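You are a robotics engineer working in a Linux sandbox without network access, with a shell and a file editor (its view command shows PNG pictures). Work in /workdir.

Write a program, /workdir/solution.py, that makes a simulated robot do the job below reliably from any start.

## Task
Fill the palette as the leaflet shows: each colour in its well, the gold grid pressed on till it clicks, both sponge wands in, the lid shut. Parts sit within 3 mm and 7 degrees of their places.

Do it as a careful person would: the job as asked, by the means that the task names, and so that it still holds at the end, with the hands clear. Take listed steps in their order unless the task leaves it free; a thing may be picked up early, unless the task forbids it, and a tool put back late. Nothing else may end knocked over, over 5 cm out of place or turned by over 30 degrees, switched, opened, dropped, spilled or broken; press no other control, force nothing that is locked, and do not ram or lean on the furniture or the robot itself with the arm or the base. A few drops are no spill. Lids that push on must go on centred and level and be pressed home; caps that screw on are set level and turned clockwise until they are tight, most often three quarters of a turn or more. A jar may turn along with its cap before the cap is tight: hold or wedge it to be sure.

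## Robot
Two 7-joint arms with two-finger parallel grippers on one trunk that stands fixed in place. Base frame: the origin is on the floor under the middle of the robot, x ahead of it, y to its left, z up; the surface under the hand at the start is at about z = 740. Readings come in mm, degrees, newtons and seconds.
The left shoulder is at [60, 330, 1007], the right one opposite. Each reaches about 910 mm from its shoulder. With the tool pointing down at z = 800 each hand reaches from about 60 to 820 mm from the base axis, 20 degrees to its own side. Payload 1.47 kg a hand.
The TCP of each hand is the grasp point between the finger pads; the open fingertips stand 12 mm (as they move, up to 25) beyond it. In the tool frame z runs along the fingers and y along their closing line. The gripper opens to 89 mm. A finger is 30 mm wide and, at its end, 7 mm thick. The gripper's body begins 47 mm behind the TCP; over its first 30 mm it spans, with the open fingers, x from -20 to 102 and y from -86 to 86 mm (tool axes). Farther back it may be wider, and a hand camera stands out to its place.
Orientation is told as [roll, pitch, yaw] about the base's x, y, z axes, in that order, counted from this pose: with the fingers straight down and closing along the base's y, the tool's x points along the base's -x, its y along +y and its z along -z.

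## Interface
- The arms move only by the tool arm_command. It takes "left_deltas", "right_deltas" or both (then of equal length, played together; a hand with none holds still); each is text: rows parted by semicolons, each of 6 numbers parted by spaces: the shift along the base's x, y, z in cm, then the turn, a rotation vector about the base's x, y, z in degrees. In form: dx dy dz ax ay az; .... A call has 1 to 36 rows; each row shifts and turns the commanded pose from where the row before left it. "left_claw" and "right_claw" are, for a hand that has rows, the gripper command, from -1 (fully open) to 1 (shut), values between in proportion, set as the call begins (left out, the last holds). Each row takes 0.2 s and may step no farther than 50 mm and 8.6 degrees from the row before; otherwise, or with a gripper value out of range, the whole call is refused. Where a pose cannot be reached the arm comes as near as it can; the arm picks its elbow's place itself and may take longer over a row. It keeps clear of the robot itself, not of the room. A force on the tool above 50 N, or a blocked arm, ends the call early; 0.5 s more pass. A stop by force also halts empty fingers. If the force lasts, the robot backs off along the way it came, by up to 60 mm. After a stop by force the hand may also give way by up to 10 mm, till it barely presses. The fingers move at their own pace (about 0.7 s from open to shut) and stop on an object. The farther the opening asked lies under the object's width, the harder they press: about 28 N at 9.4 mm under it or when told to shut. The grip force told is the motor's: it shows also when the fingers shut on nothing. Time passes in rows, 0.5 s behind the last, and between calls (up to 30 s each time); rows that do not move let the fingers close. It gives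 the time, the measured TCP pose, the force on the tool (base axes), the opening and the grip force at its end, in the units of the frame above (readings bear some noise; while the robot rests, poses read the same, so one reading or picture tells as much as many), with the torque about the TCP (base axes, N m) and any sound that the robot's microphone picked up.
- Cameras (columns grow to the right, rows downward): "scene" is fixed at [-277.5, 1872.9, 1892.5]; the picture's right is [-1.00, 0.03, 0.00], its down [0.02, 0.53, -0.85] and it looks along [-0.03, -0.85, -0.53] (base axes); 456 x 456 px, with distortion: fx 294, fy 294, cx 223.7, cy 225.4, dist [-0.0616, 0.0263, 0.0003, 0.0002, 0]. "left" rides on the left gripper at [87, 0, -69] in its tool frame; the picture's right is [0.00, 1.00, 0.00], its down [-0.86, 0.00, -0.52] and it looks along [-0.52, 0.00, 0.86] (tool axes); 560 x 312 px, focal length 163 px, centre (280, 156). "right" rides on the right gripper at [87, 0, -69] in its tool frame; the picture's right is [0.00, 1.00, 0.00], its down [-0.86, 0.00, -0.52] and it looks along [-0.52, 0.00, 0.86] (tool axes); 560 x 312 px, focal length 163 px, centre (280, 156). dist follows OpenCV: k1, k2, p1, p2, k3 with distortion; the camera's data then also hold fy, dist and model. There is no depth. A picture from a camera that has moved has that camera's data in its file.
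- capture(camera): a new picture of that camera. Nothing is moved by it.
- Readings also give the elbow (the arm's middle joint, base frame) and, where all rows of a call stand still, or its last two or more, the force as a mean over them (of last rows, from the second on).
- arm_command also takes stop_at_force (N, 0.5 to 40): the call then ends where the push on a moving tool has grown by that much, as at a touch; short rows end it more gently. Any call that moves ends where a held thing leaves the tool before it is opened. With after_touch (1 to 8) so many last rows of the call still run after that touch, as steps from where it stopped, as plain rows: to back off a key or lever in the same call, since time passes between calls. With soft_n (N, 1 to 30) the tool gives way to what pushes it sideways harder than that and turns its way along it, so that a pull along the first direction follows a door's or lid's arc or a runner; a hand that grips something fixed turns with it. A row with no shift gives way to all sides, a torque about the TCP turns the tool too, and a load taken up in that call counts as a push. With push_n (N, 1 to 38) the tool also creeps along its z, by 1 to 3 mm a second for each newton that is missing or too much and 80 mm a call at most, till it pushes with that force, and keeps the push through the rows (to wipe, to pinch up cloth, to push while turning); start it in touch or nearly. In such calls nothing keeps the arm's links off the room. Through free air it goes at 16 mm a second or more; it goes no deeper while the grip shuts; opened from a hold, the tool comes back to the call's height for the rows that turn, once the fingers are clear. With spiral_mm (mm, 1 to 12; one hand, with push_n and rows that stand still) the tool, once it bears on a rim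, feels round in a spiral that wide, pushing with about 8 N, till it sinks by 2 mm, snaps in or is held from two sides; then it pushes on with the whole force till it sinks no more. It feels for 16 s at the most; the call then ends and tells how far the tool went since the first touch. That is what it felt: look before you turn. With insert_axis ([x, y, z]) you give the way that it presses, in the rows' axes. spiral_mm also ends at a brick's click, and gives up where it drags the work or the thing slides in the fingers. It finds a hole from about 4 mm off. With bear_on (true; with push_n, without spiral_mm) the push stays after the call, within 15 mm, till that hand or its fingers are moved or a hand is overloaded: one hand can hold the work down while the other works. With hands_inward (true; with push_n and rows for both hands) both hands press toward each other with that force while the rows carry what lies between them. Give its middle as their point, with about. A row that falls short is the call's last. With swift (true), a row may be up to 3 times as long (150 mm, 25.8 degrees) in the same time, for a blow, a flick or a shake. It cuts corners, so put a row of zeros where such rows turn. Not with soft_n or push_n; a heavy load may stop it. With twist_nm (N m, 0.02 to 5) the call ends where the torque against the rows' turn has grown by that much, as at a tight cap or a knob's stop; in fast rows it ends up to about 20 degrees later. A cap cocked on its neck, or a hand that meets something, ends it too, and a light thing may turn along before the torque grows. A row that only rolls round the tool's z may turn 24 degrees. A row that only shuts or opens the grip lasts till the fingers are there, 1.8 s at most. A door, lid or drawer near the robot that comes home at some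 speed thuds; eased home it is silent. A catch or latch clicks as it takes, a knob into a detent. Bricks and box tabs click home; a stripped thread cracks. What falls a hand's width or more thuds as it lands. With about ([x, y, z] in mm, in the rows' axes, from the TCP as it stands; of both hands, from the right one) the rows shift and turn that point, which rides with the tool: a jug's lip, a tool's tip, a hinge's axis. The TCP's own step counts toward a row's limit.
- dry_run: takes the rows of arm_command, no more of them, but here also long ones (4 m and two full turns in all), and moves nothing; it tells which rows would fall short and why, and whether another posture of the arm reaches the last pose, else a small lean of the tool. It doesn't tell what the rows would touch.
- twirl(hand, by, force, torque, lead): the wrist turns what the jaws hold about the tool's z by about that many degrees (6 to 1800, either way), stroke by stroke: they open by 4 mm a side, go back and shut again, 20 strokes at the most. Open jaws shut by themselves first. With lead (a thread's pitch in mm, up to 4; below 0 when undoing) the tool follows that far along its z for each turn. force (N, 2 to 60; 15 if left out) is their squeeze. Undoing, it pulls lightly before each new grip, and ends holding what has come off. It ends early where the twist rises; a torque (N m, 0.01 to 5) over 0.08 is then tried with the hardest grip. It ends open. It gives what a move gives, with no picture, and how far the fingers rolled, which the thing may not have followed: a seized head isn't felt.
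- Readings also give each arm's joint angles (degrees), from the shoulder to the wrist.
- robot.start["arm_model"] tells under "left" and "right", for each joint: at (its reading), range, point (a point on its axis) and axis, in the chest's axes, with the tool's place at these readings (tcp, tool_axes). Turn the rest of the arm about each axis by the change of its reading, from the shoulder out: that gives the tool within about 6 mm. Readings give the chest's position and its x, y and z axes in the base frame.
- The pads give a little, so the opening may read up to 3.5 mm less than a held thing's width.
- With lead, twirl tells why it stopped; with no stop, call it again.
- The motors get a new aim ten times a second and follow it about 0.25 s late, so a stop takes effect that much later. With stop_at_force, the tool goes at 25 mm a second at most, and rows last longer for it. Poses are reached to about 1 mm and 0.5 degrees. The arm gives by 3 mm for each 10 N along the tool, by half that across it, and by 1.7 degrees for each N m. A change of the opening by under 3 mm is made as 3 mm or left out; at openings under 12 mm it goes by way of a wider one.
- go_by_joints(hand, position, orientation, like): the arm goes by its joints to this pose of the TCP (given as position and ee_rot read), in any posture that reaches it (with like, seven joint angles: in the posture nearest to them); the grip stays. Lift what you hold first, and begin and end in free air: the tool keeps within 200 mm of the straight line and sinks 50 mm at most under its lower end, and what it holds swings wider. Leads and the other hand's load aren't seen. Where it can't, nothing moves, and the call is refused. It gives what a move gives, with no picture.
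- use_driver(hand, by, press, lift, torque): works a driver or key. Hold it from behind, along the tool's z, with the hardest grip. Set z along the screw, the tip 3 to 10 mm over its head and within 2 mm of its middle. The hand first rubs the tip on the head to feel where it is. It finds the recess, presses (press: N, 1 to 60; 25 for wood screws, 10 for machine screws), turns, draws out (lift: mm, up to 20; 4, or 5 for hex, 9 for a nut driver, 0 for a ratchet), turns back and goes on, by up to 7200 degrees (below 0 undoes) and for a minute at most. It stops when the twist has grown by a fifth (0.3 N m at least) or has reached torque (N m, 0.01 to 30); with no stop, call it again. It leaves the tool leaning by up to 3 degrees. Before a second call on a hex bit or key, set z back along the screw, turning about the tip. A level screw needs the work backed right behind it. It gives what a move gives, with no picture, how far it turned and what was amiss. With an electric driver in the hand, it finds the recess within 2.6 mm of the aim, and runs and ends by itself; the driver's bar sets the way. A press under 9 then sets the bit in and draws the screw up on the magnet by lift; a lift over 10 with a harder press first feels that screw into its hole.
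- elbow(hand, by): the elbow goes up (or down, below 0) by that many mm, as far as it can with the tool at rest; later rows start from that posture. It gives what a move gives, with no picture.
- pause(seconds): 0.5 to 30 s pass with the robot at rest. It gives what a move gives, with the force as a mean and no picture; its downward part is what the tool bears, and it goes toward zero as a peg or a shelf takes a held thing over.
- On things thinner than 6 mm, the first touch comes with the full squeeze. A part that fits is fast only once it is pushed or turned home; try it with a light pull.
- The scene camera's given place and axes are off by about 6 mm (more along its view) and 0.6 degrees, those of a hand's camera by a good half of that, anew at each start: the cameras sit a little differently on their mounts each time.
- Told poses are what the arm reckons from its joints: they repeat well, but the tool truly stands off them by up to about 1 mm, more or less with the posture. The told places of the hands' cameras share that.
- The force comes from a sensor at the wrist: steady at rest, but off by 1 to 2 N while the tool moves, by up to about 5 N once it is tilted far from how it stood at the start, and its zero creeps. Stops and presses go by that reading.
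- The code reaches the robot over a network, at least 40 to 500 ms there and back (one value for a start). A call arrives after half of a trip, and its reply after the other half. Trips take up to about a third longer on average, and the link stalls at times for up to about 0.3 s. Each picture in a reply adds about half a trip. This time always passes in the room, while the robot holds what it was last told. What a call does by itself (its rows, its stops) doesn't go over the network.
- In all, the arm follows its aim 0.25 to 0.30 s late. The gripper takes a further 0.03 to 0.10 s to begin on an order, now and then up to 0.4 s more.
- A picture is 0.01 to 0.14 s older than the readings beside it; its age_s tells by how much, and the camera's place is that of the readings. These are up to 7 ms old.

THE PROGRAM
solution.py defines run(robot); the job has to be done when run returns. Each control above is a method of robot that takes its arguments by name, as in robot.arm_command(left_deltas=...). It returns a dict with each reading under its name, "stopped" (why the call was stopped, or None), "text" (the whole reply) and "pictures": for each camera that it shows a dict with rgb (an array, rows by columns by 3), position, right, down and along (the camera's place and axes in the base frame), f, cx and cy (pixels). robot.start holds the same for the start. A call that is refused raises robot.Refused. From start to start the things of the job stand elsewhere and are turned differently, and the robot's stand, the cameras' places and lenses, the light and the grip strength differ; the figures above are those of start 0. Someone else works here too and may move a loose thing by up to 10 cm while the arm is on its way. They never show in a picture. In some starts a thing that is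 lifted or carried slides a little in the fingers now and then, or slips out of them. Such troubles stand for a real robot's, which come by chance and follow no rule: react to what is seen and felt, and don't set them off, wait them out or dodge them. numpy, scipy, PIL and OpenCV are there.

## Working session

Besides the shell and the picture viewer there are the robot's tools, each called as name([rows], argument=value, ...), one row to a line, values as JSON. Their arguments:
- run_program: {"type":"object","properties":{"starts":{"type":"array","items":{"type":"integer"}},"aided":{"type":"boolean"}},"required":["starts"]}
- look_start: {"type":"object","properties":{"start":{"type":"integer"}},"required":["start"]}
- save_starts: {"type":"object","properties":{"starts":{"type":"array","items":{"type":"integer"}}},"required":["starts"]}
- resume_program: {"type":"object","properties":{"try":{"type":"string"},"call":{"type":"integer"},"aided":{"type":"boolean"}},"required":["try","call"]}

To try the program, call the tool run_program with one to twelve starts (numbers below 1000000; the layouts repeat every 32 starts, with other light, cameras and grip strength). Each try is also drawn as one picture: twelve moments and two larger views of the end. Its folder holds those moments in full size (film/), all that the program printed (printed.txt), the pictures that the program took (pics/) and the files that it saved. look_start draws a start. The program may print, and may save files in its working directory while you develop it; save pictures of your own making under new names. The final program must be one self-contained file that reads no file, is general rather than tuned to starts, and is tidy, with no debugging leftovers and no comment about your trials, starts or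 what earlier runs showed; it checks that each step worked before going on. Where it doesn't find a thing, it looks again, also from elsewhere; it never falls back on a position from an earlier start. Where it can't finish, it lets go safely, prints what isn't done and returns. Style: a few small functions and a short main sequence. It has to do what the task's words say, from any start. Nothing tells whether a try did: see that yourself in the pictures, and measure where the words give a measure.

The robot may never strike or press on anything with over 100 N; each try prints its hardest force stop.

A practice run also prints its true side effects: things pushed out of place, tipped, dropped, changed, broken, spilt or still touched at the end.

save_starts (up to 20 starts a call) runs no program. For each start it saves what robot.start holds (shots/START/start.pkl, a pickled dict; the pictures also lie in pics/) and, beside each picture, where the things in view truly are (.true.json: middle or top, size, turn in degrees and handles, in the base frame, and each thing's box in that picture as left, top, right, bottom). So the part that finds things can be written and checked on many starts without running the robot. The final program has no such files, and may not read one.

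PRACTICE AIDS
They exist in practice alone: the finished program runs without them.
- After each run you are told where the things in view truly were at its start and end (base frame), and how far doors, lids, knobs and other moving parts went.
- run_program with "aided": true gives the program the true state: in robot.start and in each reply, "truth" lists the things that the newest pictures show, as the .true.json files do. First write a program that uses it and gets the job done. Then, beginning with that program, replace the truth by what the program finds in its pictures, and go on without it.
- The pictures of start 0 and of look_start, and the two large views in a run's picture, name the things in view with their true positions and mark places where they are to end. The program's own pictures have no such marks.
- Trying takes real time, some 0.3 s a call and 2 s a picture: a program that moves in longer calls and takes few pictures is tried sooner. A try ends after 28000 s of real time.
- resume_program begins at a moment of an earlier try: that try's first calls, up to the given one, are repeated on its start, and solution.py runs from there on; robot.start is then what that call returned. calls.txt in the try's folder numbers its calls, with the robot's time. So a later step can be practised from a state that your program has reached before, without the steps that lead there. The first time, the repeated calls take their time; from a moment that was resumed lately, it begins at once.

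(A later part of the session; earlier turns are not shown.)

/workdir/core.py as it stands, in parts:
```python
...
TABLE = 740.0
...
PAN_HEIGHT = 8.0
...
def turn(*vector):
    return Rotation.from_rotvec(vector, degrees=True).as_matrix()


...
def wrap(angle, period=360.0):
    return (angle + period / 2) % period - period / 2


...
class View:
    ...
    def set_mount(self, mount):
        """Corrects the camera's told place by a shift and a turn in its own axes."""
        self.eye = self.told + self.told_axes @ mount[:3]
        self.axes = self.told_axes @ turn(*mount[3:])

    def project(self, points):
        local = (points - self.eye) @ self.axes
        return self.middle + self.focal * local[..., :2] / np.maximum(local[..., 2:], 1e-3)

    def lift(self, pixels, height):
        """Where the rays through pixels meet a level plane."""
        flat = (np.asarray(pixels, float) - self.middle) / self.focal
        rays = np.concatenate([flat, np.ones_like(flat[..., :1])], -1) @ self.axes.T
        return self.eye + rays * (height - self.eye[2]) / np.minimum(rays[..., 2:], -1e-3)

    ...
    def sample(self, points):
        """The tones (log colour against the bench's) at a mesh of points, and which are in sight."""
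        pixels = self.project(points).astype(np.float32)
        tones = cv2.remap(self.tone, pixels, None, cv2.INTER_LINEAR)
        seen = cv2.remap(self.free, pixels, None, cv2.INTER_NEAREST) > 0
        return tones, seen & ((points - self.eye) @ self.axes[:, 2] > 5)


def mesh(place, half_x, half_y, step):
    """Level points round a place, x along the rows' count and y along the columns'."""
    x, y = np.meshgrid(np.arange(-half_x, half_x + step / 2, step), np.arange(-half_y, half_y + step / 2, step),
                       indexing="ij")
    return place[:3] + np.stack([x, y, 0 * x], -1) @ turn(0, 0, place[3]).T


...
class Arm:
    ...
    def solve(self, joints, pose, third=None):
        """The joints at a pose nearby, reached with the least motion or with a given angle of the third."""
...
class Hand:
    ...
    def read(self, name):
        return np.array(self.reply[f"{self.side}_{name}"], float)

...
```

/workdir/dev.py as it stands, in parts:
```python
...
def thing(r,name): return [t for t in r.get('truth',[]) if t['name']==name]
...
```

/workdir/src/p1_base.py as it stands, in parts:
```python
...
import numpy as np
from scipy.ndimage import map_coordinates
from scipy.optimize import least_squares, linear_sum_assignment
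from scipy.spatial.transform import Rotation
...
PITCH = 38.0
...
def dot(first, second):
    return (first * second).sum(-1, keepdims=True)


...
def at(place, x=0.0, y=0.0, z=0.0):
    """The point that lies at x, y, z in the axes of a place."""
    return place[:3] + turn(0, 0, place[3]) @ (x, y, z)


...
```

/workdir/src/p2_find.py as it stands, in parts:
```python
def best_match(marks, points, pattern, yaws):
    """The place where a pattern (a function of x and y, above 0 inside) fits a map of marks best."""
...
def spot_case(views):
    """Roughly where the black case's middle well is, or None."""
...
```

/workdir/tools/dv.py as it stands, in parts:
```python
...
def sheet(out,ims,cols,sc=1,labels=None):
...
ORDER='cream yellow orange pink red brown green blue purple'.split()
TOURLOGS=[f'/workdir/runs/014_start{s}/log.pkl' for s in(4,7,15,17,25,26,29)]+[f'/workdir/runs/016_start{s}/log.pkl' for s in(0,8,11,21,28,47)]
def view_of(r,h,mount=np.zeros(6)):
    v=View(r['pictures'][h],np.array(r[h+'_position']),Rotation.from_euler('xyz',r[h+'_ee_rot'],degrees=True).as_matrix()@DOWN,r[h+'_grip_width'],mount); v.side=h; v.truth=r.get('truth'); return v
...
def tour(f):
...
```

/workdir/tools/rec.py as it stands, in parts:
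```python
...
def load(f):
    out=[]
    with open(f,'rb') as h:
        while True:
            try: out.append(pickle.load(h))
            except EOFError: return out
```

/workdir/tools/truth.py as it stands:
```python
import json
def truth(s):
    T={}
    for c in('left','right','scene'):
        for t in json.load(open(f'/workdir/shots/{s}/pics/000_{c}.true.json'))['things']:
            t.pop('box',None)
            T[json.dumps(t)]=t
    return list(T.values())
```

```bash
cd /workdir/tools && cat > t3.py <<'E'
from dv import *
P=dict(cream=(.22,.16,.01),yellow=(.3,.12,-1.03),orange=(.25,-.39,-1.03),pink=(.3,-.16,-.01),red=(.03,-1.1,-.98),brown=(-.48,-.83,-1),green=(-.78,-.19,-.69),blue=(-.95,-.58,.03),purple=(-.35,-.8,-.14))
A=[];B=[];ims=[]
for f in TOURLOGS:
    V,T,st=tour(f); O=np.array(T['palette case']['centre'])+[13.5,0,0]
    for v in V:
        for c in ORDER:
            p=np.array([*T[c]['centre'][:2],748,0]); t,s=v.sample(mesh(p,5,5,2.5))
            n=turn(0,112,0)[:,2]; h=np.array([O[0]+65.5,O[1],762]); k=((h-p[:3])@n)/((v.eye-p[:3])@n); q=p[:3]+k*(v.eye-p[:3])
            if s.all() and 0<k<1 and abs(q[1]-O[1])<48 and 775<q[2]<900:
                m=np.median(t.reshape(-1,3),0); t2,s2=v.sample(mesh(p,30,30,4)); bg=np.median(t2[s2],0)
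                print(c,m.round(2),bg.round(2),end=' | '); A+=[np.exp(P[c])]; B+=[np.exp(m)]
A=np.array(A);B=np.array(B)
r=least_squares(lambda x:(A*x[0]+x[1:]-B).ravel(),[.6,.3,.3,.3]);print('\n',r.x,r.fun.std())
E
python t3.py
```

```text
purple [-0.35 -0.61 -0.25] [-0.2  -0.26 -0.24] | purple [-0.26 -0.53 -0.18] [-0.17 -0.25 -0.19] | purple [-0.19 -0.45 -0.15] [-0.11 -0.18 -0.16] | purple [-0.27 -0.52 -0.2 ] [-0.18 -0.24 -0.22] | cream [ 0.17  0.06 -0.06] [-0.07 -0.13 -0.13] | cream [ 0.09 -0.01 -0.13] [-0.17 -0.22 -0.22] | cream [ 0.12  0.02 -0.1 ] [-0.13 -0.17 -0.19] | cream [ 0.16  0.05 -0.06] [-0.12 -0.18 -0.18] | cream [ 0.14  0.04 -0.06] [-0.12 -0.19 -0.21] | cream [ 0.17  0.06 -0.06] [-0.12 -0.18 -0.18] | cream [ 0.19  0.08 -0.03] [-0.08 -0.13 -0.14] | cream [ 0.11  0.   -0.11] [-0.15 -0.22 -0.22] | cream [ 0.14  0.04 -0.07] [-0.12 -0.18 -0.21] | cream [ 0.08 -0.03 -0.16] [-0.19 -0.24 -0.26] | purple [-0.34 -0.59 -0.25] [-0.16 -0.22 -0.23] | cream [ 0.12  0.01 -0.12] [-0.13 -0.18 -0.19] | cream [ 0.13  0.03 -0.11] [-0.14 -0.19 -0.21] | purple [-0.27 -0.53 -0.2 ] [-0.1  -0.16 -0.17] | cream [ 0.18  0.07 -0.05] [-0.07 -0.14 -0.14] | purple [-0.18 -0.41 -0.12] [-0.06 -0.12 -0.12] | cream [ 0.12  0.   -0.1 ] [-0.12 -0.18 -0.19] | cream [ 0.09 -0.02 -0.13] [-0.14 -0.2  -0.21] | cream [ 0.14  0.04 -0.08] [-0.11 -0.16 -0.17] | cream [ 0.06 -0.03 -0.15] [-0.14 -0.2  -0.21] | cream [ 0.12  0.02 -0.11] [-0.09 -0.16 -0.18] | cream [ 0.19  0.09 -0.03] [-0.02 -0.08 -0.09] | red [-0.15 -0.75 -0.72] [-0.19 -0.3  -0.3 ] | red [-0.08 -0.66 -0.62] [-0.11 -0.18 -0.18] | red [-0.07 -0.61 -0.59] [-0.1  -0.17 -0.17] | red [-0.11 -0.58 -0.57] [-0.13 -0.22 -0.22] | red [-0.11 -0.57 -0.55] [-0.15 -0.24 -0.23] | green [-0.41 -0.24 -0.49] [-0.18 -0.23 -0.26] | brown [-0.35 -0.5  -0.54]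 [-0.14 -0.21 -0.21] | green [-0.26 -0.15 -0.37] [-0.11 -0.15 -0.19] | brown [-0.43 -0.58 -0.62] [-0.16 -0.22 -0.23] | brown [-0.35 -0.48 -0.51] [-0.17 -0.23 -0.23] | yellow [ 0.05 -0.09 -0.4 ] [-0.13 -0.17 -0.24] | brown [-0.37 -0.5  -0.53] [-0.2  -0.26 -0.26] | purple [-0.32 -0.5  -0.28] [-0.15 -0.21 -0.21] | purple [-0.32 -0.5  -0.28] [-0.16 -0.21 -0.21] | purple [-0.32 -0.53 -0.27] [-0.16 -0.21 -0.21] | purple [-0.32 -0.51 -0.28] [-0.2  -0.26 -0.26] | brown [-0.36 -0.49 -0.52] [-0.13 -0.19 -0.19] | brown [-0.34 -0.48 -0.51] [-0.14 -0.2  -0.21] | brown [-0.47 -0.62 -0.68] [-0.22 -0.28 -0.28] | brown [-0.4  -0.56 -0.59] [-0.17 -0.22 -0.22] | brown [-0.37 -0.54 -0.58] [-0.14 -0.2  -0.21] | brown [-0.35 -0.52 -0.54] [-0.09 -0.14 -0.14] | orange [ 0.02 -0.4  -0.56] [-0.15 -0.23 -0.24] | orange [ 0.04 -0.37 -0.51] [-0.12 -0.22 -0.23] | orange [ 0.03 -0.47 -0.69] [-0.16 -0.25 -0.26] | orange [ 0.16 -0.34 -0.57] [-0.04 -0.13 -0.14] | orange [ 0.08 -0.42 -0.65] [-0.08 -0.23 -0.24] | orange [ 0.03 -0.46 -0.66] [-0.16 -0.27 -0.28] | orange [ 0.04 -0.38 -0.54] [-0.17 -0.28 -0.29] | purple [-0.33 -0.51 -0.29] [-0.22 -0.28 -0.27] | orange [ 0.04 -0.37 -0.53] [-0.17 -0.26 -0.28] | purple [-0.32 -0.49 -0.29] [-0.23 -0.29 -0.28] | purple [-0.41 -0.63 -0.34] [-0.24 -0.3  -0.31] | orange [ 0.1  -0.32 -0.49] [-0.1  -0.18 -0.18] | purple [-0.27 -0.48 -0.22] [-0.14 -0.2  -0.2 ] | purple [-0.32 -0.54 -0.25] [-0.18 -0.23 -0.23] | orange [ 0.01 -0.41 -0.58] [-0.21 -0.3  -0.32] | purple [-0.39 -0.6  -0.35] [-0.27 -0.33 -0.33] | cream [ 0.15  0.05 -0.06] [-0.11 -0.18 -0.2 ] | cream [ 0.19  0.08 -0.05] [-0.11 -0.17 -0.18] | cream [ 0.2   0.09 -0.03] [-0.09 -0.15 -0.16] | cream [ 0.19  0.09 -0.05] [-0.11 -0.17 -0.19] | 
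 [0.59603334 0.34551665 0.32239133 0.31763431] 0.054785273752185934
```

```bash
cd /workdir && cat >> src/p2_find.py <<'E'


COLOURS = {"cream": (0.22, 0.16, 0.01), "yellow": (0.30, 0.12, -1.03), "orange": (0.25, -0.39, -1.03),
           "pink": (0.30, -0.16, -0.01), "red": (0.03, -1.10, -0.98), "brown": (-0.48, -0.83, -1.00),
           "green": (-0.78, -0.19, -0.69), "blue": (-0.95, -0.58, 0.03), "purple": (-0.35, -0.80, -0.14)}


def unlikeness(tones, shade):
    """How far tones are from a shade, seen directly or through the clear lid. Brightness counts little."""
    weights = np.float32(np.eye(3) - 0.28)
    veiled = np.log(0.6 * np.exp(shade) + (0.345, 0.322, 0.318))
    return np.minimum(*(np.linalg.norm((tones - np.float32(tone)) @ weights, axis=-1) for tone in (shade, veiled)))


def name_of(tone):
    """The pan colour that a tone is, or None."""
    misses = {name: unlikeness(tone, shade) for name, shade in {**COLOURS, None: (0, 0, 0)}.items()}
    name = min(misses, key=misses.get)
    return name if misses[name] < 0.2 else None


def in_local(place, points):
    return (points[..., :3] - place[:3]) @ turn(0, 0, place[3])


def on_bench(case, point):
    """Whether a point is in the working space between the bench's edge, the wall, the bottles and the leaflet."""
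    x, y, _ = in_local(case, point)
    return -255 < x < 215 and -410 < y < 345


def fit_pan(view, guess, colour):
    """The place of a pan of this colour that covers the guessed point, or None."""
    points = mesh(np.array([*guess[:3], 0]), 32, 32, 0.5)
    tones, seen = view.sample(points)
    offsets = (points - guess[:3]) @ (1, 1j, 0)
    core, ring = seen & (np.abs(offsets) < 6), seen & (np.abs(np.abs(offsets) - 22) < 2)
    if not (core.any() and ring.any()) or name_of(np.median(tones[core], 0)) != colour:
        return None
    tints = np.exp(tones) - np.exp(tones).mean(-1, keepdims=True)
    inside, outside = np.median(tints[core], 0), np.median(tints[ring], 0)
    cover = (tints - outside) @ (inside - outside) / np.sum((inside - outside) ** 2 + 1e-9)
    patches = cv2.connectedComponents(np.uint8(cv2.GaussianBlur(cover, (0, 0), 1) > 0.5))[1]
    patch = (patches == np.median(patches[core])) & (patches > 0)
    if not 500 < patch.sum() / 4 < 900 or seen[patch].mean() < 0.97:
        return None
    middle = offsets[patch].mean()
    spokes = offsets[patch] - middle
    oblong, square = (np.sum(spokes ** power) / np.sum(np.abs(spokes) ** power) for power in (2, 4))
    if abs(oblong) > 0.16 or abs(square) < 0.2:
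        return None
    return np.array([guess[0] + middle.real, guess[1] + middle.imag, guess[2], np.angle(-square, deg=True) / 4])


def find_pans(view, case, colours=COLOURS, height=TABLE + PAN_HEIGHT):
    """The pans that a view shows whole, by colour."""
    smooth, found = cv2.GaussianBlur(view.tone, (0, 0), 0.8), {}
    bare = unlikeness(smooth, (0, 0, 0))
    for colour in colours:
        alike = view.free & (unlikeness(smooth, COLOURS[colour]) < np.minimum(bare, 0.16))
        _, _, sizes, middles = cv2.connectedComponentsWithStats(cv2.morphologyEx(alike, cv2.MORPH_OPEN, np.ones((3, 3))))
        for index in np.argsort(-sizes[1:, cv2.CC_STAT_AREA]) + 1:
            guess = view.lift(middles[index], height)
            if on_bench(case, guess) and np.linalg.norm(guess - view.eye) < 480:
                place = fit_pan(view, guess, colour)
                if place is not None:
                    found[colour] = place
                    break
    return found


def calibrate(views, sightings):
    """Finds how the camera really sits on its hand, from pans that several of its views show."""
    names = sorted({colour for found in sightings for colour in found})
    pixels = [{colour: view.project(place[:3]) for colour, place in found.items()} for view, found in zip(views, sightings)]

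    def misses(unknowns):
        spots = dict(zip(names, unknowns[6:].reshape(-1, 2)))
        result = [unknowns[:3] / 12, unknowns[3:6] / 1.5]
        for view, found in zip(views, pixels):
            view.set_mount(unknowns[:6])
            result += [view.project(np.array([*spots[colour], TABLE + PAN_HEIGHT])) - pixel for colour, pixel in found.items()]
        return np.concatenate(result)

    spots = [np.median([found[colour][:2] for found in sightings if colour in found], 0) for colour in names]
    mount = least_squares(misses, np.r_[np.zeros(6), np.ravel(spots)], loss="soft_l1", f_scale=0.3).x[:6]
    for view in views:
        view.set_mount(mount)
    return mount
E
cd tools && cat > t4.py <<'E'
from dv import *
import time
M={}
for f in TOURLOGS:
    V,T,st=tour(f); O=np.array([*(np.array(T['palette case']['centre'])+[13.5,0,0])[:2],752,0])
    t0=time.time(); out=''
    E={c:[] for c in ORDER}; bad=[]
    for h in('right','left'):
        W=[v for v in V if v.side==h]
        S=[find_pans(v,O) for v in W]
        m=calibrate(W,S); M[f,h]=m
        S=[find_pans(v,O) for v in W]
        e=[]
        for k,(v,s) in enumerate(zip(W,S)):
            for c,p in s.items():
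                d=p[:2]-T[c]['centre'][:2]; dy=wrap(p[3]-T[c]['yaw'],90)
                if np.abs(d).max()>5 or abs(dy)>12: bad.append((h[0],k,c,d.round().tolist(),round(dy)))
                else: E[c].append(d); e.append([*d,dy])
        e=np.array(e); out+=f' {h[0]} {m.round(1)} n{len(e)} mean{e.mean(0).round(1)} sd{e.std(0).round(1)}\n'
    print(f[14:-8],[len(E[c]) for c in ORDER],bad,round(time.time()-t0,1),'\n'+out,end='')
pickle.dump(M,open('mounts.pkl','wb'))
E
python t4.py
```

```text
014_start4 [8, 5, 7, 8, 4, 6, 3, 5, 4] [('r', 3, 'yellow', [225.0, 54.0], 15)] 3.3 
 r [ 2.  -0.7 -0.3  0.  -0.   0.2] n32 mean[-1.2 -0.6 -0. ] sd[0.4 0.5 0.6]
 l [-1.4 -3.8 -7.6 -0.2 -0.2  0.4] n18 mean[-1.4 -1.2 -0.4] sd[0.4 0.5 0.4]
014_start7 [6, 4, 4, 4, 4, 7, 5, 8, 6] [('l', 1, 'pink', [322.0, -360.0], 36)] 2.9 
 r [-4.3  3.4  8.4 -0.2 -0.2 -0.2] n34 mean[-0.7 -0.4 -0.1] sd[0.3 0.3 0.4]
 l [0.1 0.3 2.7 0.2 0.4 0.2] n14 mean[-1.3 -0.2 -0.6] sd[0.7 0.8 1. ]
014_start15 [3, 4, 4, 5, 5, 7, 6, 5, 8] [] 2.8 
 r [-4.7 -2.5  0.1 -0.1 -0.2  0.3] n28 mean[-0.2 -0.2  0.1] sd[0.3 0.3 0.8]
 l [-2.8 -5.1 -2.7 -0.4 -0.   0.1] n19 mean[-1.7  0.   0. ] sd[0.2 0.4 0.4]
014_start17 [7, 4, 5, 4, 8, 5, 3, 5, 4] [] 2.9 
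 r [-0.7  1.9 -1.  -0.2 -0.4 -0.2] n27 mean[ 1.7 -0.6 -0. ] sd[0.5 0.5 0.6]
 l [-1.2  2.1  0.2 -0.4 -0.1 -0. ] n18 mean[ 1.  -1.1 -0. ] sd[0.4 0.3 0.7]
014_start25 [5, 4, 7, 5, 3, 5, 4, 6, 5] [] 2.9 
 r [-1.8  2.3 -1.3 -0.4 -0.  -0.2] n32 mean[-0.6 -0.3  0.1] sd[0.3 0.3 0.7]
 l [ 1.  -1.3 -2.8 -0.1  0.2 -0.2] n12 mean[-0.   0.7 -0.1] sd[0.1 0.3 0.5]
014_start26 [7, 6, 4, 6, 7, 8, 4, 5, 5] [('r', 2, 'brown', [136.0, -152.0], -33), ('r', 4, 'brown', [35.0, 110.0], 11), ('r', 5, 'pink', [299.0, -42.0], 45), ('l', 3, 'pink', [300.0, -41.0], -45)] 2.8 
 r [ 2.6  2.7 -3.1  0.  -0.3  0.4] n27 mean[-0.1  1.1 -0.1] sd[0.4 0.5 0.5]
 l [ 1.1 -0.1 -1.4 -0.1  0.5 -0.4] n25 mean[ 0.4  0.7 -0.1] sd[0.3 0.3 0.6]
014_start29 [5, 4, 4, 6, 6, 5, 2, 5, 5] [('r', 3, 'brown', [-74.0, 213.0], -14), ('l', 1, 'cream', [169.0, 277.0], -36)] 2.9 
 r [-0.5  2.1 -5.3 -0.2 -0.   0.3] n27 mean[-0.1 -0.8  0. ] sd[0.5 0.4 0.3]
 l [-1.6 -2.8  7.2 -0.2 -0.1 -0.2] n15 mean[-0.7 -1.   0.2] sd[0.4 0.3 0.8]
016_start0 [7, 4, 4, 6, 6, 5, 5, 5, 5] [] 2.8 
 r [ 2.8 -0.5  5.   0.3  0.2 -0.4] n30 mean[ 0.5  0.9 -0. ] sd[0.5 0.3 0.5]
 l [-1.2  2.3  3.6 -0.3 -0.1 -0.2] n17 mean[ 1.   0.4 -0.2] sd[0.4 0.5 0.5]
016_start8 [7, 4, 7, 6, 5, 6, 3, 5, 2] [] 2.6 
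 r [ 2.9 -3.9  0.9 -0.2 -0.1  0.2] n28 mean[-0.6 -0.3 -0.5] sd[0.4 0.3 1.1]
 l [-1.8  4.7  3.8 -0.2  0.2  0.1] n17 mean[-0.2  1.2 -0.1] sd[0.4 0.3 0.4]
016_start11 [7, 8, 7, 6, 7, 4, 5, 5, 4] [('r', 5, 'brown', [215.0, 358.0], -25)] 2.6 
 r [ 0.7  1.6 -1.6  0.   0.1  0.4] n28 mean[ 1.1 -0.6  0. ] sd[0.4 0.5 0.4]
 l [-3.2 -2.2 -5.1 -0.2  0.   0.3] n25 mean[ 0.3 -1.2 -0.3] sd[0.5 0.6 0.6]
016_start21 [3, 7, 4, 5, 3, 3, 4, 5, 7] [] 2.5 
 r [-2.4 -1.6  5.2 -0.2  0.1  0.1] n26 mean[-0.2 -0.3 -0.1] sd[0.3 0.3 0.5]
 l [-1.9 -0.1  1.8 -0.  -0.1 -0.3] n15 mean[ 0.5 -0.1  0.3] sd[0.5 0.5 0.9]
016_start28 [5, 3, 6, 8, 6, 4, 9, 5, 3] [('r', 4, 'brown', [125.0, -95.0], -24)] 2.8 
 r [ 0.7  1.2  1.1 -0.1 -0.1  0.1] n28 mean[-1.8 -0.8  0. ] sd[0.3 0.6 0.5]
 l [-0.8  0.1  1.7 -0.1  0.3 -0. ] n21 mean[-0.6 -0.3 -0. ] sd[0.3 0.2 0.5]
016_start47 [3, 4, 4, 5, 5, 7, 7, 5, 8] [('r', 1, 'brown', [131.0, -42.0], -36)] 3.0 
 r [ 0.9 -0.  -5.6  0.  -0.1 -0.1] n29 mean[-0.1 -0.4  0.4] sd[0.3 0.3 1. ]
 l [-3.7  1.5 -2.9 -0.   0.4 -0.1] n19 mean[-1.   0.6 -0.1] sd[0.3 0.4 0.3]
```

```bash
cd /workdir/tools && cat > t5.py <<'E'
from dv import *
M=pickle.load(open('mounts.pkl','rb'))
G=[];ims=[];lab=[]
for f in TOURLOGS:
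    V,T,st=tour(f); O=np.array([*(np.array(T['palette case']['centre'])+[13.5,0,0])[:2],752,0])
    for v in V:
        v.set_mount(M[f,v.side])
        for c,p in find_pans(v,O).items():
            d=p[:2]-T[c]['centre'][:2]; ok=np.abs(d).max()<5
            t,s=v.sample(mesh(p,8,8,1)); u=np.percentile(unlikeness(t,np.median(t,(0,1))),90); un=unlikeness(np.median(t,(0,1)),COLOURS[c])
            pts=mesh(p,22,22,1); t2,s2=v.sample(pts); r=np.abs(in_local(p,pts))[...,:2].max(-1)
            ti=np.exp(t2)-np.exp(t2).mean(-1,keepdims=True); i=np.median(ti[r<8],0); o=np.median(ti[r>18],0); cov=(ti-o)@(i-o)/((i-o)@(i-o))
            feat=[u,un,cov[r<11].std(),np.abs(cov[(r>16)&s2]).mean(),np.abs(cov-np.clip((13-r)/3+.5,0,1))[s2].mean()]
            if ok: G.append(feat)
            if not ok or feat[-1]>.17: print(ok,c,np.round(feat,2)); ims.append(np.exp(v.sample(mesh(p,50,50,.5))[0])*150); lab.append(f'{ok} {c}')
print(np.percentile(G,[50,90,97,100],axis=0).round(2))
sheet('../view/t.png',ims,8,1,lab)
E
python t5.py
```

```text
False yellow [0.33 0.32 0.72 0.54 0.61]
False pink [0.02 0.14 0.06 0.1  0.1 ]
False brown [0.03 0.2  0.05 0.01 0.05]
False brown [0.11 0.24 0.14 0.11 0.13]
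False pink [0.02 0.21 0.1  0.02 0.08]
False pink [0.02 0.17 0.1  0.03 0.07]
False brown [0.09 0.24 0.1  0.11 0.12]
False cream [0.03 0.13 0.04 0.17 0.13]
False brown [0.1  0.22 0.15 0.12 0.15]
False brown [0.06 0.23 0.14 0.09 0.13]
False brown [0.07 0.16 0.07 0.28 0.26]
[[0.02 0.03 0.06 0.02 0.05]
 [0.05 0.06 0.11 0.04 0.09]
 [0.09 0.09 0.13 0.07 0.11]
 [0.15 0.14 0.2  0.13 0.14]]
```

View /workdir/view/t.png

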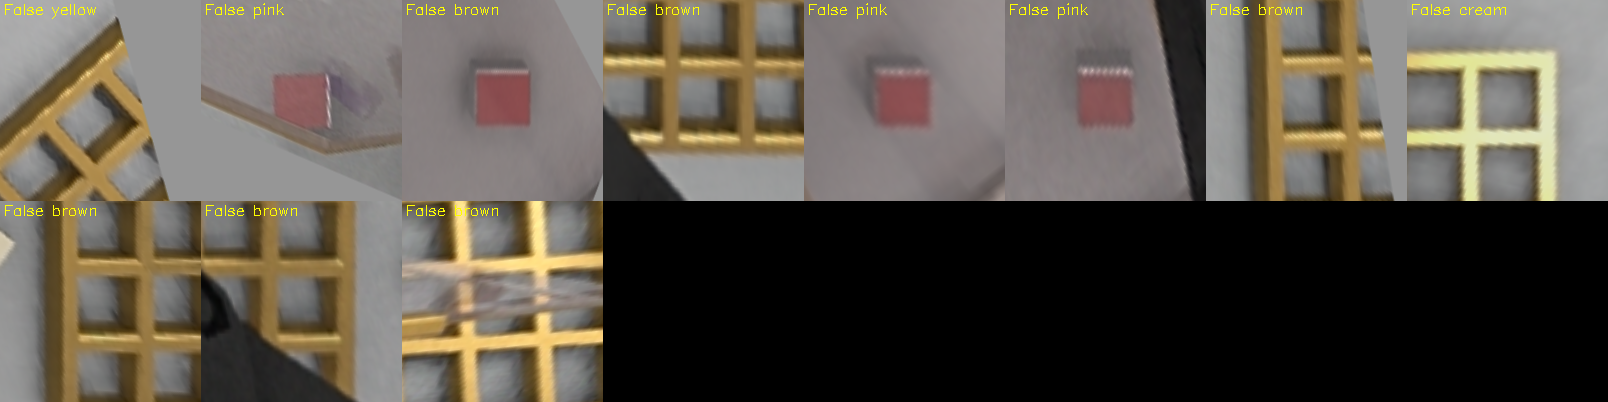

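```bash
cd /workdir && python - <<'E'
s=open('src/p2_find.py').read()
s=s.replace('''    veiled = np.log(0.6 * np.exp(shade) + (0.345, 0.322, 0.318))
    return np.minimum(*(np.linalg.norm((tones - np.float32(tone)) @ weights, axis=-1) for tone in (shade, veiled)))
''','''    veiled = [np.log((1 - veil) * np.exp(shade) + veil * np.array([0.84, 0.77, 0.76])) for veil in (0, 0.36, 0.52)]
    return np.min([np.linalg.norm((tones - np.float32(tone)) @ weights, axis=-1) for tone in veiled], 0)
''')
s=s.replace("misses[name] < 0.2 else","misses[name] < 0.15 else")
s=s.replace('''    cover = (tints - outside)''','''    if np.linalg.norm(inside) < 1.2 * np.linalg.norm(outside):
        return None
    cover = (tints - outside)''')
s=s.replace("np.sum((inside - outside) ** 2 + 1e-9)","np.sum((inside - outside) ** 2)")
open('src/p2_find.py','w').write(s)
E
cd tools && python t4.py | grep start && cat > t6.py <<'E'
from dv import *
M=pickle.load(open('mounts.pkl','rb'))
ims=[]
for f in TOURLOGS[:3]:
    V,T,st=tour(f); O=np.array([*(np.array(T['palette case']['centre'])+[13.5,0,0])[:2],752,0])
    v=V[5]; v.set_mount(M[f,v.side]); d=np.mean([p[:2]-T[c]['centre'][:2] for c,p in find_pans(v,O).items()],0); O[:2]+=d
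    for z in(752,760):
        p=O+[-15,0,z-752,0]; im=(np.exp(v.sample(mesh(p,95,80,1/3))[0])**.6*230).copy()
        for x in range(-100,81,10): cv2.line(im,(0,(x+110)*3),(10 if x%50 else 25,(x+110)*3),(255,0,0))
        for y in range(-70,71,10): cv2.line(im,((y+80)*3,0),((y+80)*3,10 if y%50 else 25),(255,0,0))
        ims.append(im)
sheet('../view/t.png',ims[0::2]+ims[1::2],3,1)
E
python t6.py
```

```text
014_start4 [8, 5, 7, 8, 4, 6, 3, 5, 4] [] 4.6 
014_start7 [6, 4, 4, 5, 5, 7, 5, 8, 6] [] 4.2 
014_start15 [3, 4, 4, 5, 5, 7, 6, 5, 8] [] 4.2 
014_start17 [7, 4, 5, 4, 8, 5, 3, 5, 4] [] 4.0 
014_start25 [5, 4, 7, 5, 3, 5, 4, 6, 5] [] 3.8 
014_start26 [7, 6, 4, 6, 7, 8, 4, 5, 5] [('r', 2, 'brown', [136.0, -151.0], -33), ('r', 5, 'pink', [300.0, -42.0], 45)] 3.4 
014_start29 [5, 5, 4, 6, 5, 3, 1, 5, 5] [('l', 0, 'red', [2.0, -8.0], 0), ('l', 0, 'brown', [10.0, -6.0], -1), ('l', 1, 'cream', [271.0, -91.0], 14), ('l', 3, 'brown', [8.0, -6.0], 1), ('l', 3, 'green', [8.0, -1.0], 3)] 3.9 
016_start0 [7, 4, 4, 6, 6, 5, 5, 5, 5] [('r', 5, 'brown', [-128.0, -327.0], 12)] 3.9 
016_start8 [7, 4, 7, 6, 5, 6, 3, 5, 2] [] 4.1 
016_start11 [7, 8, 7, 6, 7, 4, 5, 5, 4] [('r', 3, 'brown', [280.0, 136.0], -3), ('l', 1, 'brown', [279.0, 134.0], -4)] 4.0 
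016_start21 [3, 7, 4, 5, 3, 3, 4, 5, 7] [('r', 2, 'brown', [31.0, -166.0], 39)] 4.2 
016_start28 [5, 3, 6, 8, 6, 4, 9, 5, 3] [] 4.0 
016_start47 [3, 4, 4, 5, 5, 7, 7, 5, 8] [] 3.8 
```

```bash
cd /workdir && python - <<'E'
s=open('src/p2_find.py').read()
s=s.replace('loss="soft_l1", f_scale=0.3).x[:6]','loss="cauchy", f_scale=0.5).x[:6]')
open('src/p2_find.py','w').write(s)
E
cd tools && python t4.py >/dev/null; cp ../view/t.png ../view/case.png; python t5.py
```

```text
False brown [0.03 0.2  0.05 0.01 0.05]
False pink [0.02 0.21 0.09 0.02 0.08]
False cream [0.01 0.22 0.04 0.06 0.07]
False brown [0.02 0.57 0.02 0.01 0.02]
False brown [0.03 0.6  0.03 0.01 0.03]
False brown [0.01 0.19 0.07 0.02 0.06]
False brown [0.01 0.16 0.03 0.01 0.03]
[[0.02 0.03 0.06 0.02 0.06]
 [0.05 0.06 0.11 0.04 0.09]
 [0.09 0.08 0.13 0.07 0.11]
 [0.15 0.13 0.2  0.13 0.14]]
```

View /workdir/view/t.png

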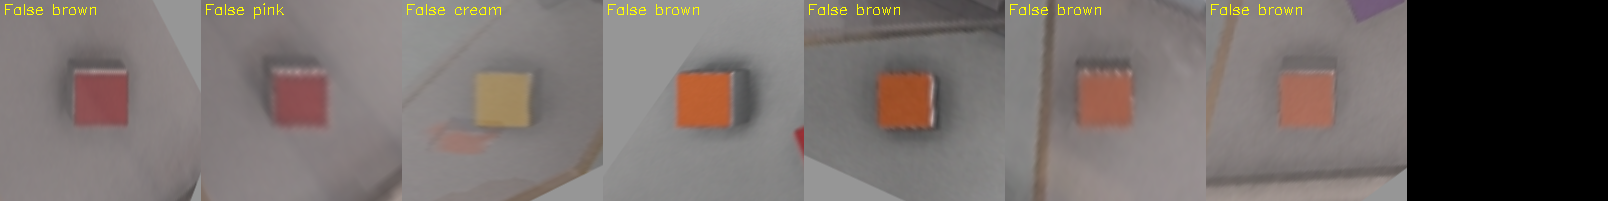

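View /workdir/view/case.png

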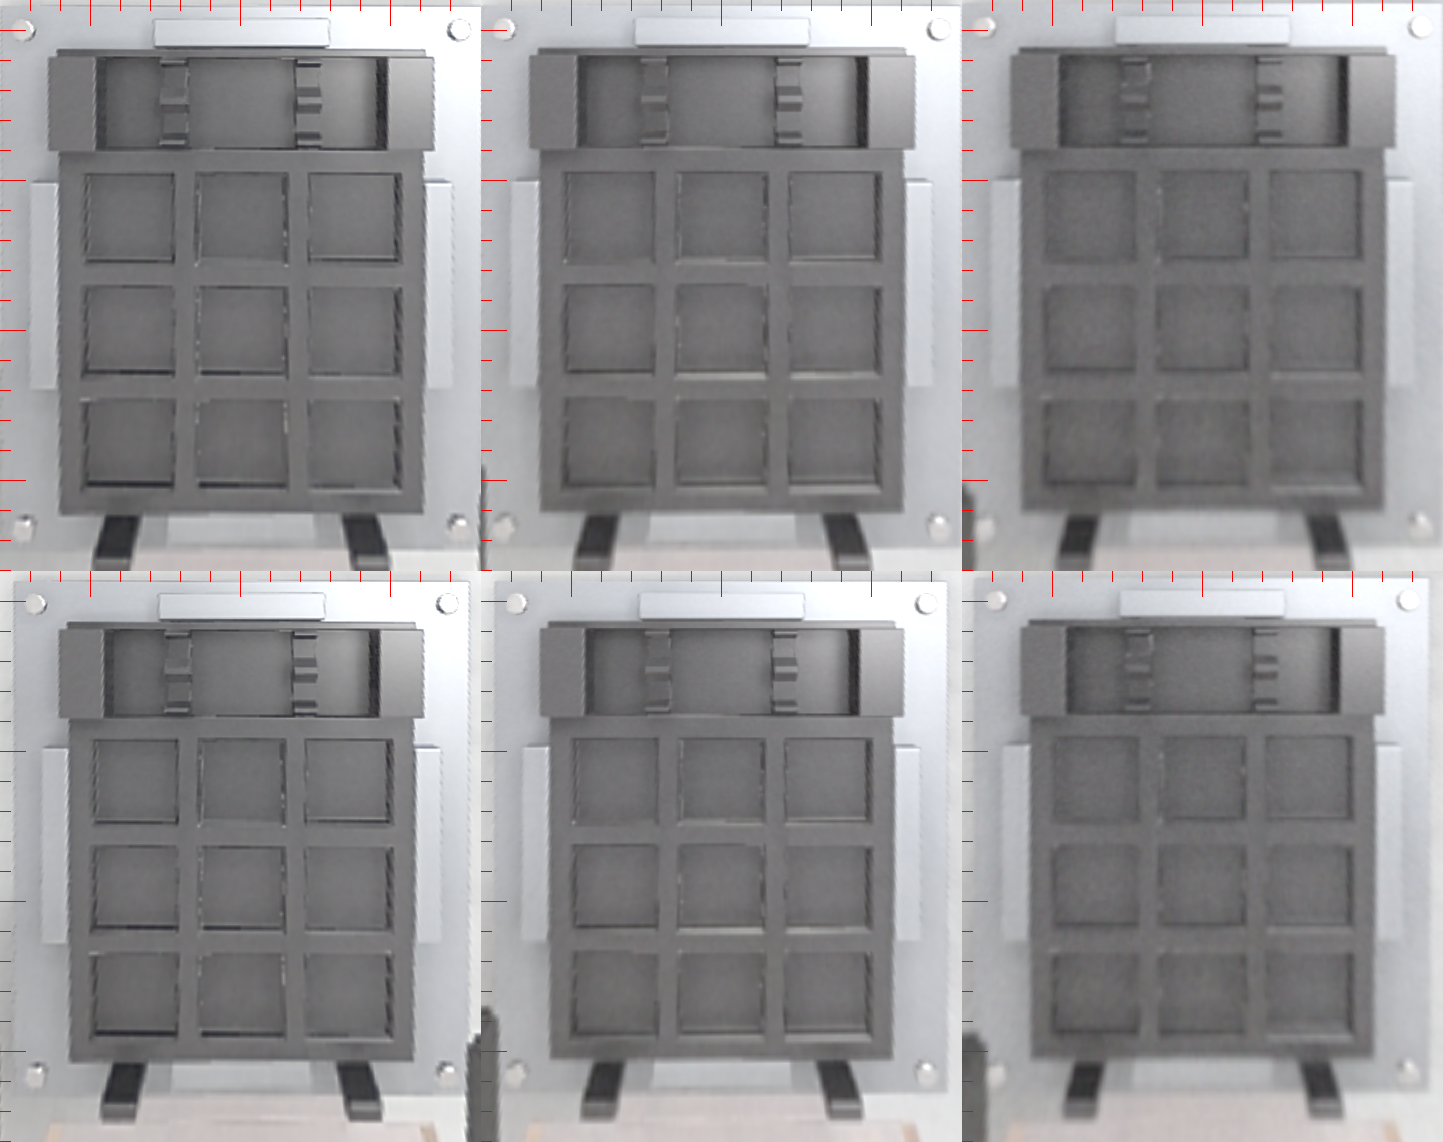

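```bash
cd /workdir && python - <<'E'
s=open('src/p2_find.py').read()
s=s.replace('''    if not (core.any() and ring.any()) or name_of(np.median(tones[core], 0)) != colour:
        return None
''','''    if not (core.any() and ring.any()):
        return None
''')
s=s.replace('''    if not 500 < patch.sum() / 4 < 900 or seen[patch].mean() < 0.97:
        return None
    middle = offsets[patch].mean()
''','''    if not 500 < patch.sum() / 4 < 900 or seen[patch].mean() < 0.97:
        return None
    middle = offsets[patch].mean()
    if abs(middle) > 7 or name_of(np.median(tones[np.abs(offsets - middle) < 7], 0)) != colour:
        return None
''')
s+='''

def edge_marks(x, y, z=0.0, sides="+x -x +y -y"):
    """Points along some sides of a level rectangle, each with its outward direction."""
    marks = []
    for side in sides.split():
        sign, spans = float(side[0] + "1"), (x, y) if side[1] == "x" else (y, x)
        for run in np.arange(spans[1][0] + 4, spans[1][1] - 3.9, 3.0):
            mark = np.array([[spans[0][int(sign > 0)], run, z], [sign, 0, 0]])
            marks.append((mark if side[1] == "x" else mark[:, [1, 0, 2]]).ravel())
    return np.array(marks)


WELLS = [(x, y) for x in (PITCH, 0, -PITCH) for y in (PITCH, 0, -PITCH)]
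CASE_EDGES = np.vstack([edge_marks((-56, 61), (-61, 61), 0, "+y -y"), edge_marks((-56, 61), (-30, 30), 0, "+x"),
                        edge_marks((-91, -61), (-61, 61), 8, "+y -y"), edge_marks((-94, -91), (-56, 56), 8, "-x")])
GRID_EDGES = np.vstack([edge_marks((-61, 61), (-61, 61))]
                       + [edge_marks((x - 15.2, x + 15.2), (y - 15.2, y + 15.2)) * (1, 1, 1, -1, -1, 1) for x, y in WELLS])
DARKNESS, GOLDNESS = np.full(3, -1 / 3), np.array([0.6, 0.4, -1.0])


def fit_edges(views, place, edges, quality, reach=5.0):
    """Refines a place by those of a thing's top edges that stand against what lies behind it.

    The quality weighs red, green and blue so that it is higher on the thing. Gives None if the edges don't fit.
    """
    for span in (reach, reach, 2.5):
        offsets = np.arange(-span, span + 0.1, 0.25)
        arms, normals = (edges[:, part] @ turn(0, 0, place[3]).T for part in (slice(0, 3), slice(3, 6)))
        points = place[:3] + arms
        rates, shifts = [], []
        for view in views:
            tones, seen = view.sample(points[:, None] + normals[:, None] * offsets[:, None])
            fall = -gaussian_filter1d(np.exp(tones) @ quality, 2, axis=1, order=1, mode="nearest")
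            peak = np.maximum(fall - 0.6 * fall.max(1, keepdims=True), 1e-9)
            shift = np.where(fall.max(1) > 0.006, peak @ offsets / peak.sum(1), np.inf)
            usable = seen.all(1) & (dot(normals, points - view.eye)[:, 0] > 0)
            rates += [np.c_[normals[:, :2], np.radians(np.cross(arms, normals)[:, 2])][usable]]
            shifts += [shift[usable]]
        rates, shifts = np.vstack(rates), np.clip(np.concatenate(shifts), -50, 50)
        change = np.zeros(3)
        for scale in (4, 2, 1, 0.6, 0.6):
            weights = 1 / (1 + ((shifts - rates @ change) / scale) ** 2)
            change = np.linalg.solve((rates.T * weights) @ rates + 0.01 * np.eye(3), (rates.T * weights) @ shifts)
        place = place + (change[0], change[1], 0, change[2])
    agreed = np.abs(shifts - rates @ change) < 1.2
    firm = np.linalg.eigvalsh(rates[agreed].T @ rates[agreed])[0] > 2.5
    return place if firm and agreed.mean() > 0.55 else None


def grid_pattern(x, y):
    outside = np.maximum(np.abs(x), np.abs(y)) - 61
    hole = np.maximum(np.abs(wrap(x, PITCH)), np.abs(wrap(y, PITCH)))
    return (outside < 0) * ((hole > 15) - 1.0 * (hole < 10)) - 0.5 * ((outside > 8) & (outside < 16))


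def find_grid(views, case, height=TABLE + 8):
    """The place of the gold grid, or None."""
    points = mesh(np.array([*at(case, -20, -30)[:2], height - 3, 0]), 270, 400, 2.5)
    gold, count = 0, 1e-6
    for view in views:
        tones, seen = view.sample(points)
        weight = seen / np.linalg.norm(points - view.eye, axis=-1) ** 4 * 1e10
        gold, count = gold + weight * np.where(tones @ GOLDNESS > 0.3, 1, -1), count + weight
    fit, place = best_match(gold / count, points, grid_pattern, range(0, 90, 4))
    print('fit',round(fit,2),end=' ')
    if fit < 0.3:
        return None
    place[2] = height
    return fit_edges(sorted(views, key=lambda view: np.linalg.norm(view.eye - place[:3]))[:3], place, GRID_EDGES, GOLDNESS)
'''
open('src/p2_find.py','w').write(s)
s=open('src/p1_base.py').read()
s=s.replace("import map_coordinates","import gaussian_filter1d").replace("least_squares, linear_sum_assignment","least_squares")
open('src/p1_base.py','w').write(s)
E
cd tools && python t4.py | grep start | cut -c1-150; cat > t7.py <<'E'
from dv import *
M=pickle.load(open('mounts.pkl','rb'))
for f in TOURLOGS:
    V,T,st=tour(f); O=np.array([*(np.array(T['palette case']['centre'])+[13.5,0,0])[:2],752,0])
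    for v in V: v.set_mount(M[f,v.side])
    off={h:np.mean([p[:2]-T[c]['centre'][:2] for v in V if v.side==h for c,p in find_pans(v,O).items()],0) for h in('left','right')}
    g=spot_case([view_of(st,h) for h in('left','right')])
    out=[]
    for W in([V[5]],[V[4]],V[:6],V[6:]):
        p=fit_edges(W,g,CASE_EDGES,DARKNESS,9); out.append(None if p is None else (p-O-[*off[W[0].side],0,0])[[0,1,3]].round(1).tolist())
    print(f[14:-8],out,end=' ')
    G=find_grid(V,O); t=T['gold grid']
    print(None if G is None else [*(G[:2]-t['centre'][:2]-off['left']).round(1).tolist(),round(float(wrap(G[3]-t['yaw'],90)),1)])
E
python t7.py
```

```text
014_start4 [8, 5, 7, 8, 4, 6, 3, 5, 4] [] 4.1 
014_start7 [6, 4, 4, 5, 5, 7, 5, 8, 6] [] 3.6 
014_start15 [3, 4, 4, 5, 5, 7, 6, 5, 8] [] 3.7 
014_start17 [7, 4, 5, 4, 8, 5, 3, 5, 4] [] 3.6 
014_start25 [5, 4, 7, 5, 3, 5, 4, 6, 5] [] 3.6 
014_start26 [7, 6, 4, 6, 7, 8, 4, 5, 5] [] 3.5 
014_start29 [5, 5, 4, 6, 6, 5, 2, 5, 5] [] 3.3 
016_start0 [7, 4, 4, 6, 6, 5, 5, 5, 5] [] 3.3 
016_start8 [7, 4, 7, 6, 5, 6, 3, 5, 2] [] 3.5 
016_start11 [7, 8, 7, 6, 7, 4, 5, 5, 4] [] 3.5 
016_start21 [3, 7, 4, 5, 3, 3, 4, 5, 7] [] 3.4 
016_start28 [5, 3, 6, 8, 6, 4, 9, 5, 3] [] 3.3 
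016_start47 [3, 4, 4, 5, 5, 7, 7, 5, 8] [] 3.7 
014_start4 [[0.0, 0.5, 0.0], [0.2, 0.4, 0.1], [0.1, 0.4, 0.0], [-0.1, 1.1, -0.1]] fit 0.95 [-0.8, -0.4, -0.4]
014_start7 [[-0.1, -0.1, -0.0], [-0.2, 0.2, -0.0], [-0.1, 0.1, -0.0], [-0.6, 0.9, -0.3]] fit 0.97 [0.0, -0.1, -0.3]
014_start15 [[-0.5, 0.1, 0.0], [-0.5, 0.2, -0.0], [-0.4, 0.1, -0.0], [2.5, 1.0, -0.1]] fit 0.97 [0.2, -0.3, -0.4]
014_start17 [[-1.0, 0.4, 0.0], [0.3, 0.2, -0.0], [-0.5, 0.2, -0.0], [0.8, 0.7, -0.1]] fit 0.99 [-0.7, 0.1, 0.4]
014_start25 [[-0.2, 0.4, -0.0], [-2.1, 0.4, -0.1], [-0.5, 0.2, -0.1], [0.5, 0.8, 0.2]] fit 0.92 [-0.9, -0.6, 0.5]
014_start26 [[-0.8, -0.1, -0.0], [-2.6, -0.2, -0.0], [-0.3, -0.1, -0.1], [-0.2, 0.9, -0.0]] fit 0.94 [0.1, 0.3, -0.3]
014_start29 [[-0.3, 0.0, -0.0], [-5.6, -0.0, -0.2], [-0.2, -0.0, -0.1], [-0.0, 0.4, 0.1]] fit 0.94 [0.1, -0.3, 0.2]
016_start0 [[5.9, 0.3, 0.0], [-0.6, 0.2, -0.0], [-0.2, 0.7, -0.1], [-0.7, 0.4, 0.1]] fit 0.89 [-0.3, 0.8, 0.3]
016_start8 [[-122.9, 1.8, -1.1], [-0.2, -0.4, -0.3], [0.9, -0.4, 0.2], [-0.2, -0.1, -0.1]] fit 0.94 [0.2, 0.6, 0.5]
016_start11 [[6.2, -0.8, -0.5], [-0.2, 0.3, -0.0], [0.2, 0.7, -0.2], [-0.5, 0.1, 0.1]] fit 0.91 [0.4, -0.7, -0.6]
016_start21 [[6.0, -0.1, -0.5], [-0.3, -0.2, -0.2], [-0.2, 0.3, 0.1], [-0.3, 0.2, -0.1]] fit 0.94 [-0.9, 0.7, 0.1]
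016_start28 [[6.0, -0.1, -0.4], [-0.8, -0.6, -0.3], [0.6, 0.2, 0.0], [-0.7, 0.2, -0.0]] fit 0.96 [-0.3, 0.3, 0.6]
016_start47 [[5.6, 0.3, -0.2], [-0.0, 0.2, -0.2], [0.1, -0.1, 0.0], [-0.4, 0.0, -0.0]] fit 0.97 [0.8, -0.2, -0.4]
```

```bash
cd /workdir/tools && cat > t8.py <<'E'
from dv import *
M=pickle.load(open('mounts.pkl','rb'))
def shifts(v,place,edges,q,span=2.5):
    offsets=np.arange(-span,span+.1,.25); R=turn(0,0,place[3]); P=place[:3]+edges[:,:3]@R.T; N=edges[:,3:]@R.T
    t,s=v.sample(P[:,None]+N[:,None]*offsets[:,None]); fall=-gaussian_filter1d(np.exp(t)@q,2,axis=1,order=1,mode='nearest')
    pk=np.maximum(fall-.6*fall.max(1,keepdims=True),1e-9); u=s.all(1)&(dot(N,P-v.eye)[:,0]>0)
    return (np.median((pk@offsets/pk.sum(1))[u]),np.median(fall.max(1)[u])*100) if u.sum()>3 else (np.nan,np.nan)
groups={'+y':edge_marks((-56,61),(-61,61),0,'+y'),'-y':edge_marks((-56,61),(-61,61),0,'-y'),'rear':edge_marks((-56,61),(-30,30),0,'+x'),'rearc':np.vstack([edge_marks((-56,61),a,0,'+x') for a in((-62,-44),(44,62))]),'b+y':edge_marks((-91,-61),(-61,61),8,'+y'),'b-y':edge_marks((-91,-61),(-61,61),8,'-y'),'front':edge_marks((-94,-91),(-56,56),8,'-x')}
R={}
for f in TOURLOGS:
    V,T,st=tour(f); O=np.array([*(np.array(T['palette case']['centre'])+[13.5,0,0])[:2],752,0])
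    for v in V: v.set_mount(M[f,v.side])
    W=[v for v in V if v.side=='right']
    O[:2]+=np.mean([p[:2]-T[c]['centre'][:2] for v in W for c,p in find_pans(v,O).items()],0)
    for k,v in enumerate(W): R.setdefault(k,[]).append([shifts(v,O,e,DARKNESS) for e in groups.values()])
print(list(groups))
np.set_printoptions(suppress=True,linewidth=160)
for k,a in R.items(): a=np.array(a); print(k,np.mean(a[...,0],0).round(2),np.std(a[...,0],0).round(2),np.mean(a[...,1],0).round(1))
print(np.array(R[5])[...,0].round(1))
E
python t8.py 2>&1 | grep -v Warn
```

```text
['+y', '-y', 'rear', 'rearc', 'b+y', 'b-y', 'front']
0 [ 0.     nan -0.08  0.27 -0.04   nan  0.81] [0.28  nan 0.32 0.25 0.14  nan 0.24] [4.4 nan 6.  3.1 4.7 nan 5.5]
1 [ 0.47   nan   nan   nan -0.08   nan -1.3 ] [0.16  nan  nan  nan 0.22  nan 0.85] [5.3 nan nan nan 4.5 nan 0.3]
2 [  nan -0.22 -0.17  0.07  0.14 -0.3    nan] [ nan 0.24 0.27 0.25 0.2  0.2   nan] [nan 4.5 6.3 3.1 8.5 3.2 nan]
3 [-0.36   nan -0.41  0.13   nan   nan   nan] [0.17  nan 0.33 0.26  nan  nan  nan] [6.4 nan 5.8 2.8 nan nan nan]
4 [ 0.27 -0.1    nan -0.27   nan -0.33   nan] [0.26 0.2   nan 0.62  nan 0.17  nan] [4.  3.7 nan 2.3 nan 2.8 nan]
5 [ 0.54 -0.09 -0.27 -0.11  0.05 -0.25   nan] [0.27 0.19 0.27 0.22 0.24 0.15  nan] [6.1 4.9 4.  3.1 8.4 3.8 nan]
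[[ 0.8 -0.3 -0.1  0.3  0.4 -0.4  0.4]
 [ 0.1  0.1  0.1 -0.3 -0.3 -0.1  0.6]
 [ 0.3 -0.  -0.4 -0.1 -0.1 -0.1  1. ]
 [ 1.  -0.1 -0.3 -0.3  0.4 -0.3  2.1]
 [ 0.7 -0.4 -0.1 -0.1  0.1 -0.5  0.9]
 [ 0.2  0.1 -0.6 -0.2 -0.1 -0.   1.4]
 [ 0.4  0.1 -0.3  0.2 -0.  -0.1  0.8]
 [ 1.  -0.4 -0.4 -0.1  0.3 -0.4  1.5]
 [ 0.5 -0.1 -0.3 -0.3  0.  -0.3  nan]
 [ 0.5  0.  -0.6 -0.1 -0.2 -0.2  1.1]
 [ 0.7 -0.1  0.3  0.2  0.4 -0.3  1.1]
 [ 0.4 -0.2 -0.6 -0.5 -0.2 -0.4  0.8]
 [ 0.5  0.2 -0.2 -0.2 -0.  -0.1  1.1]]
```

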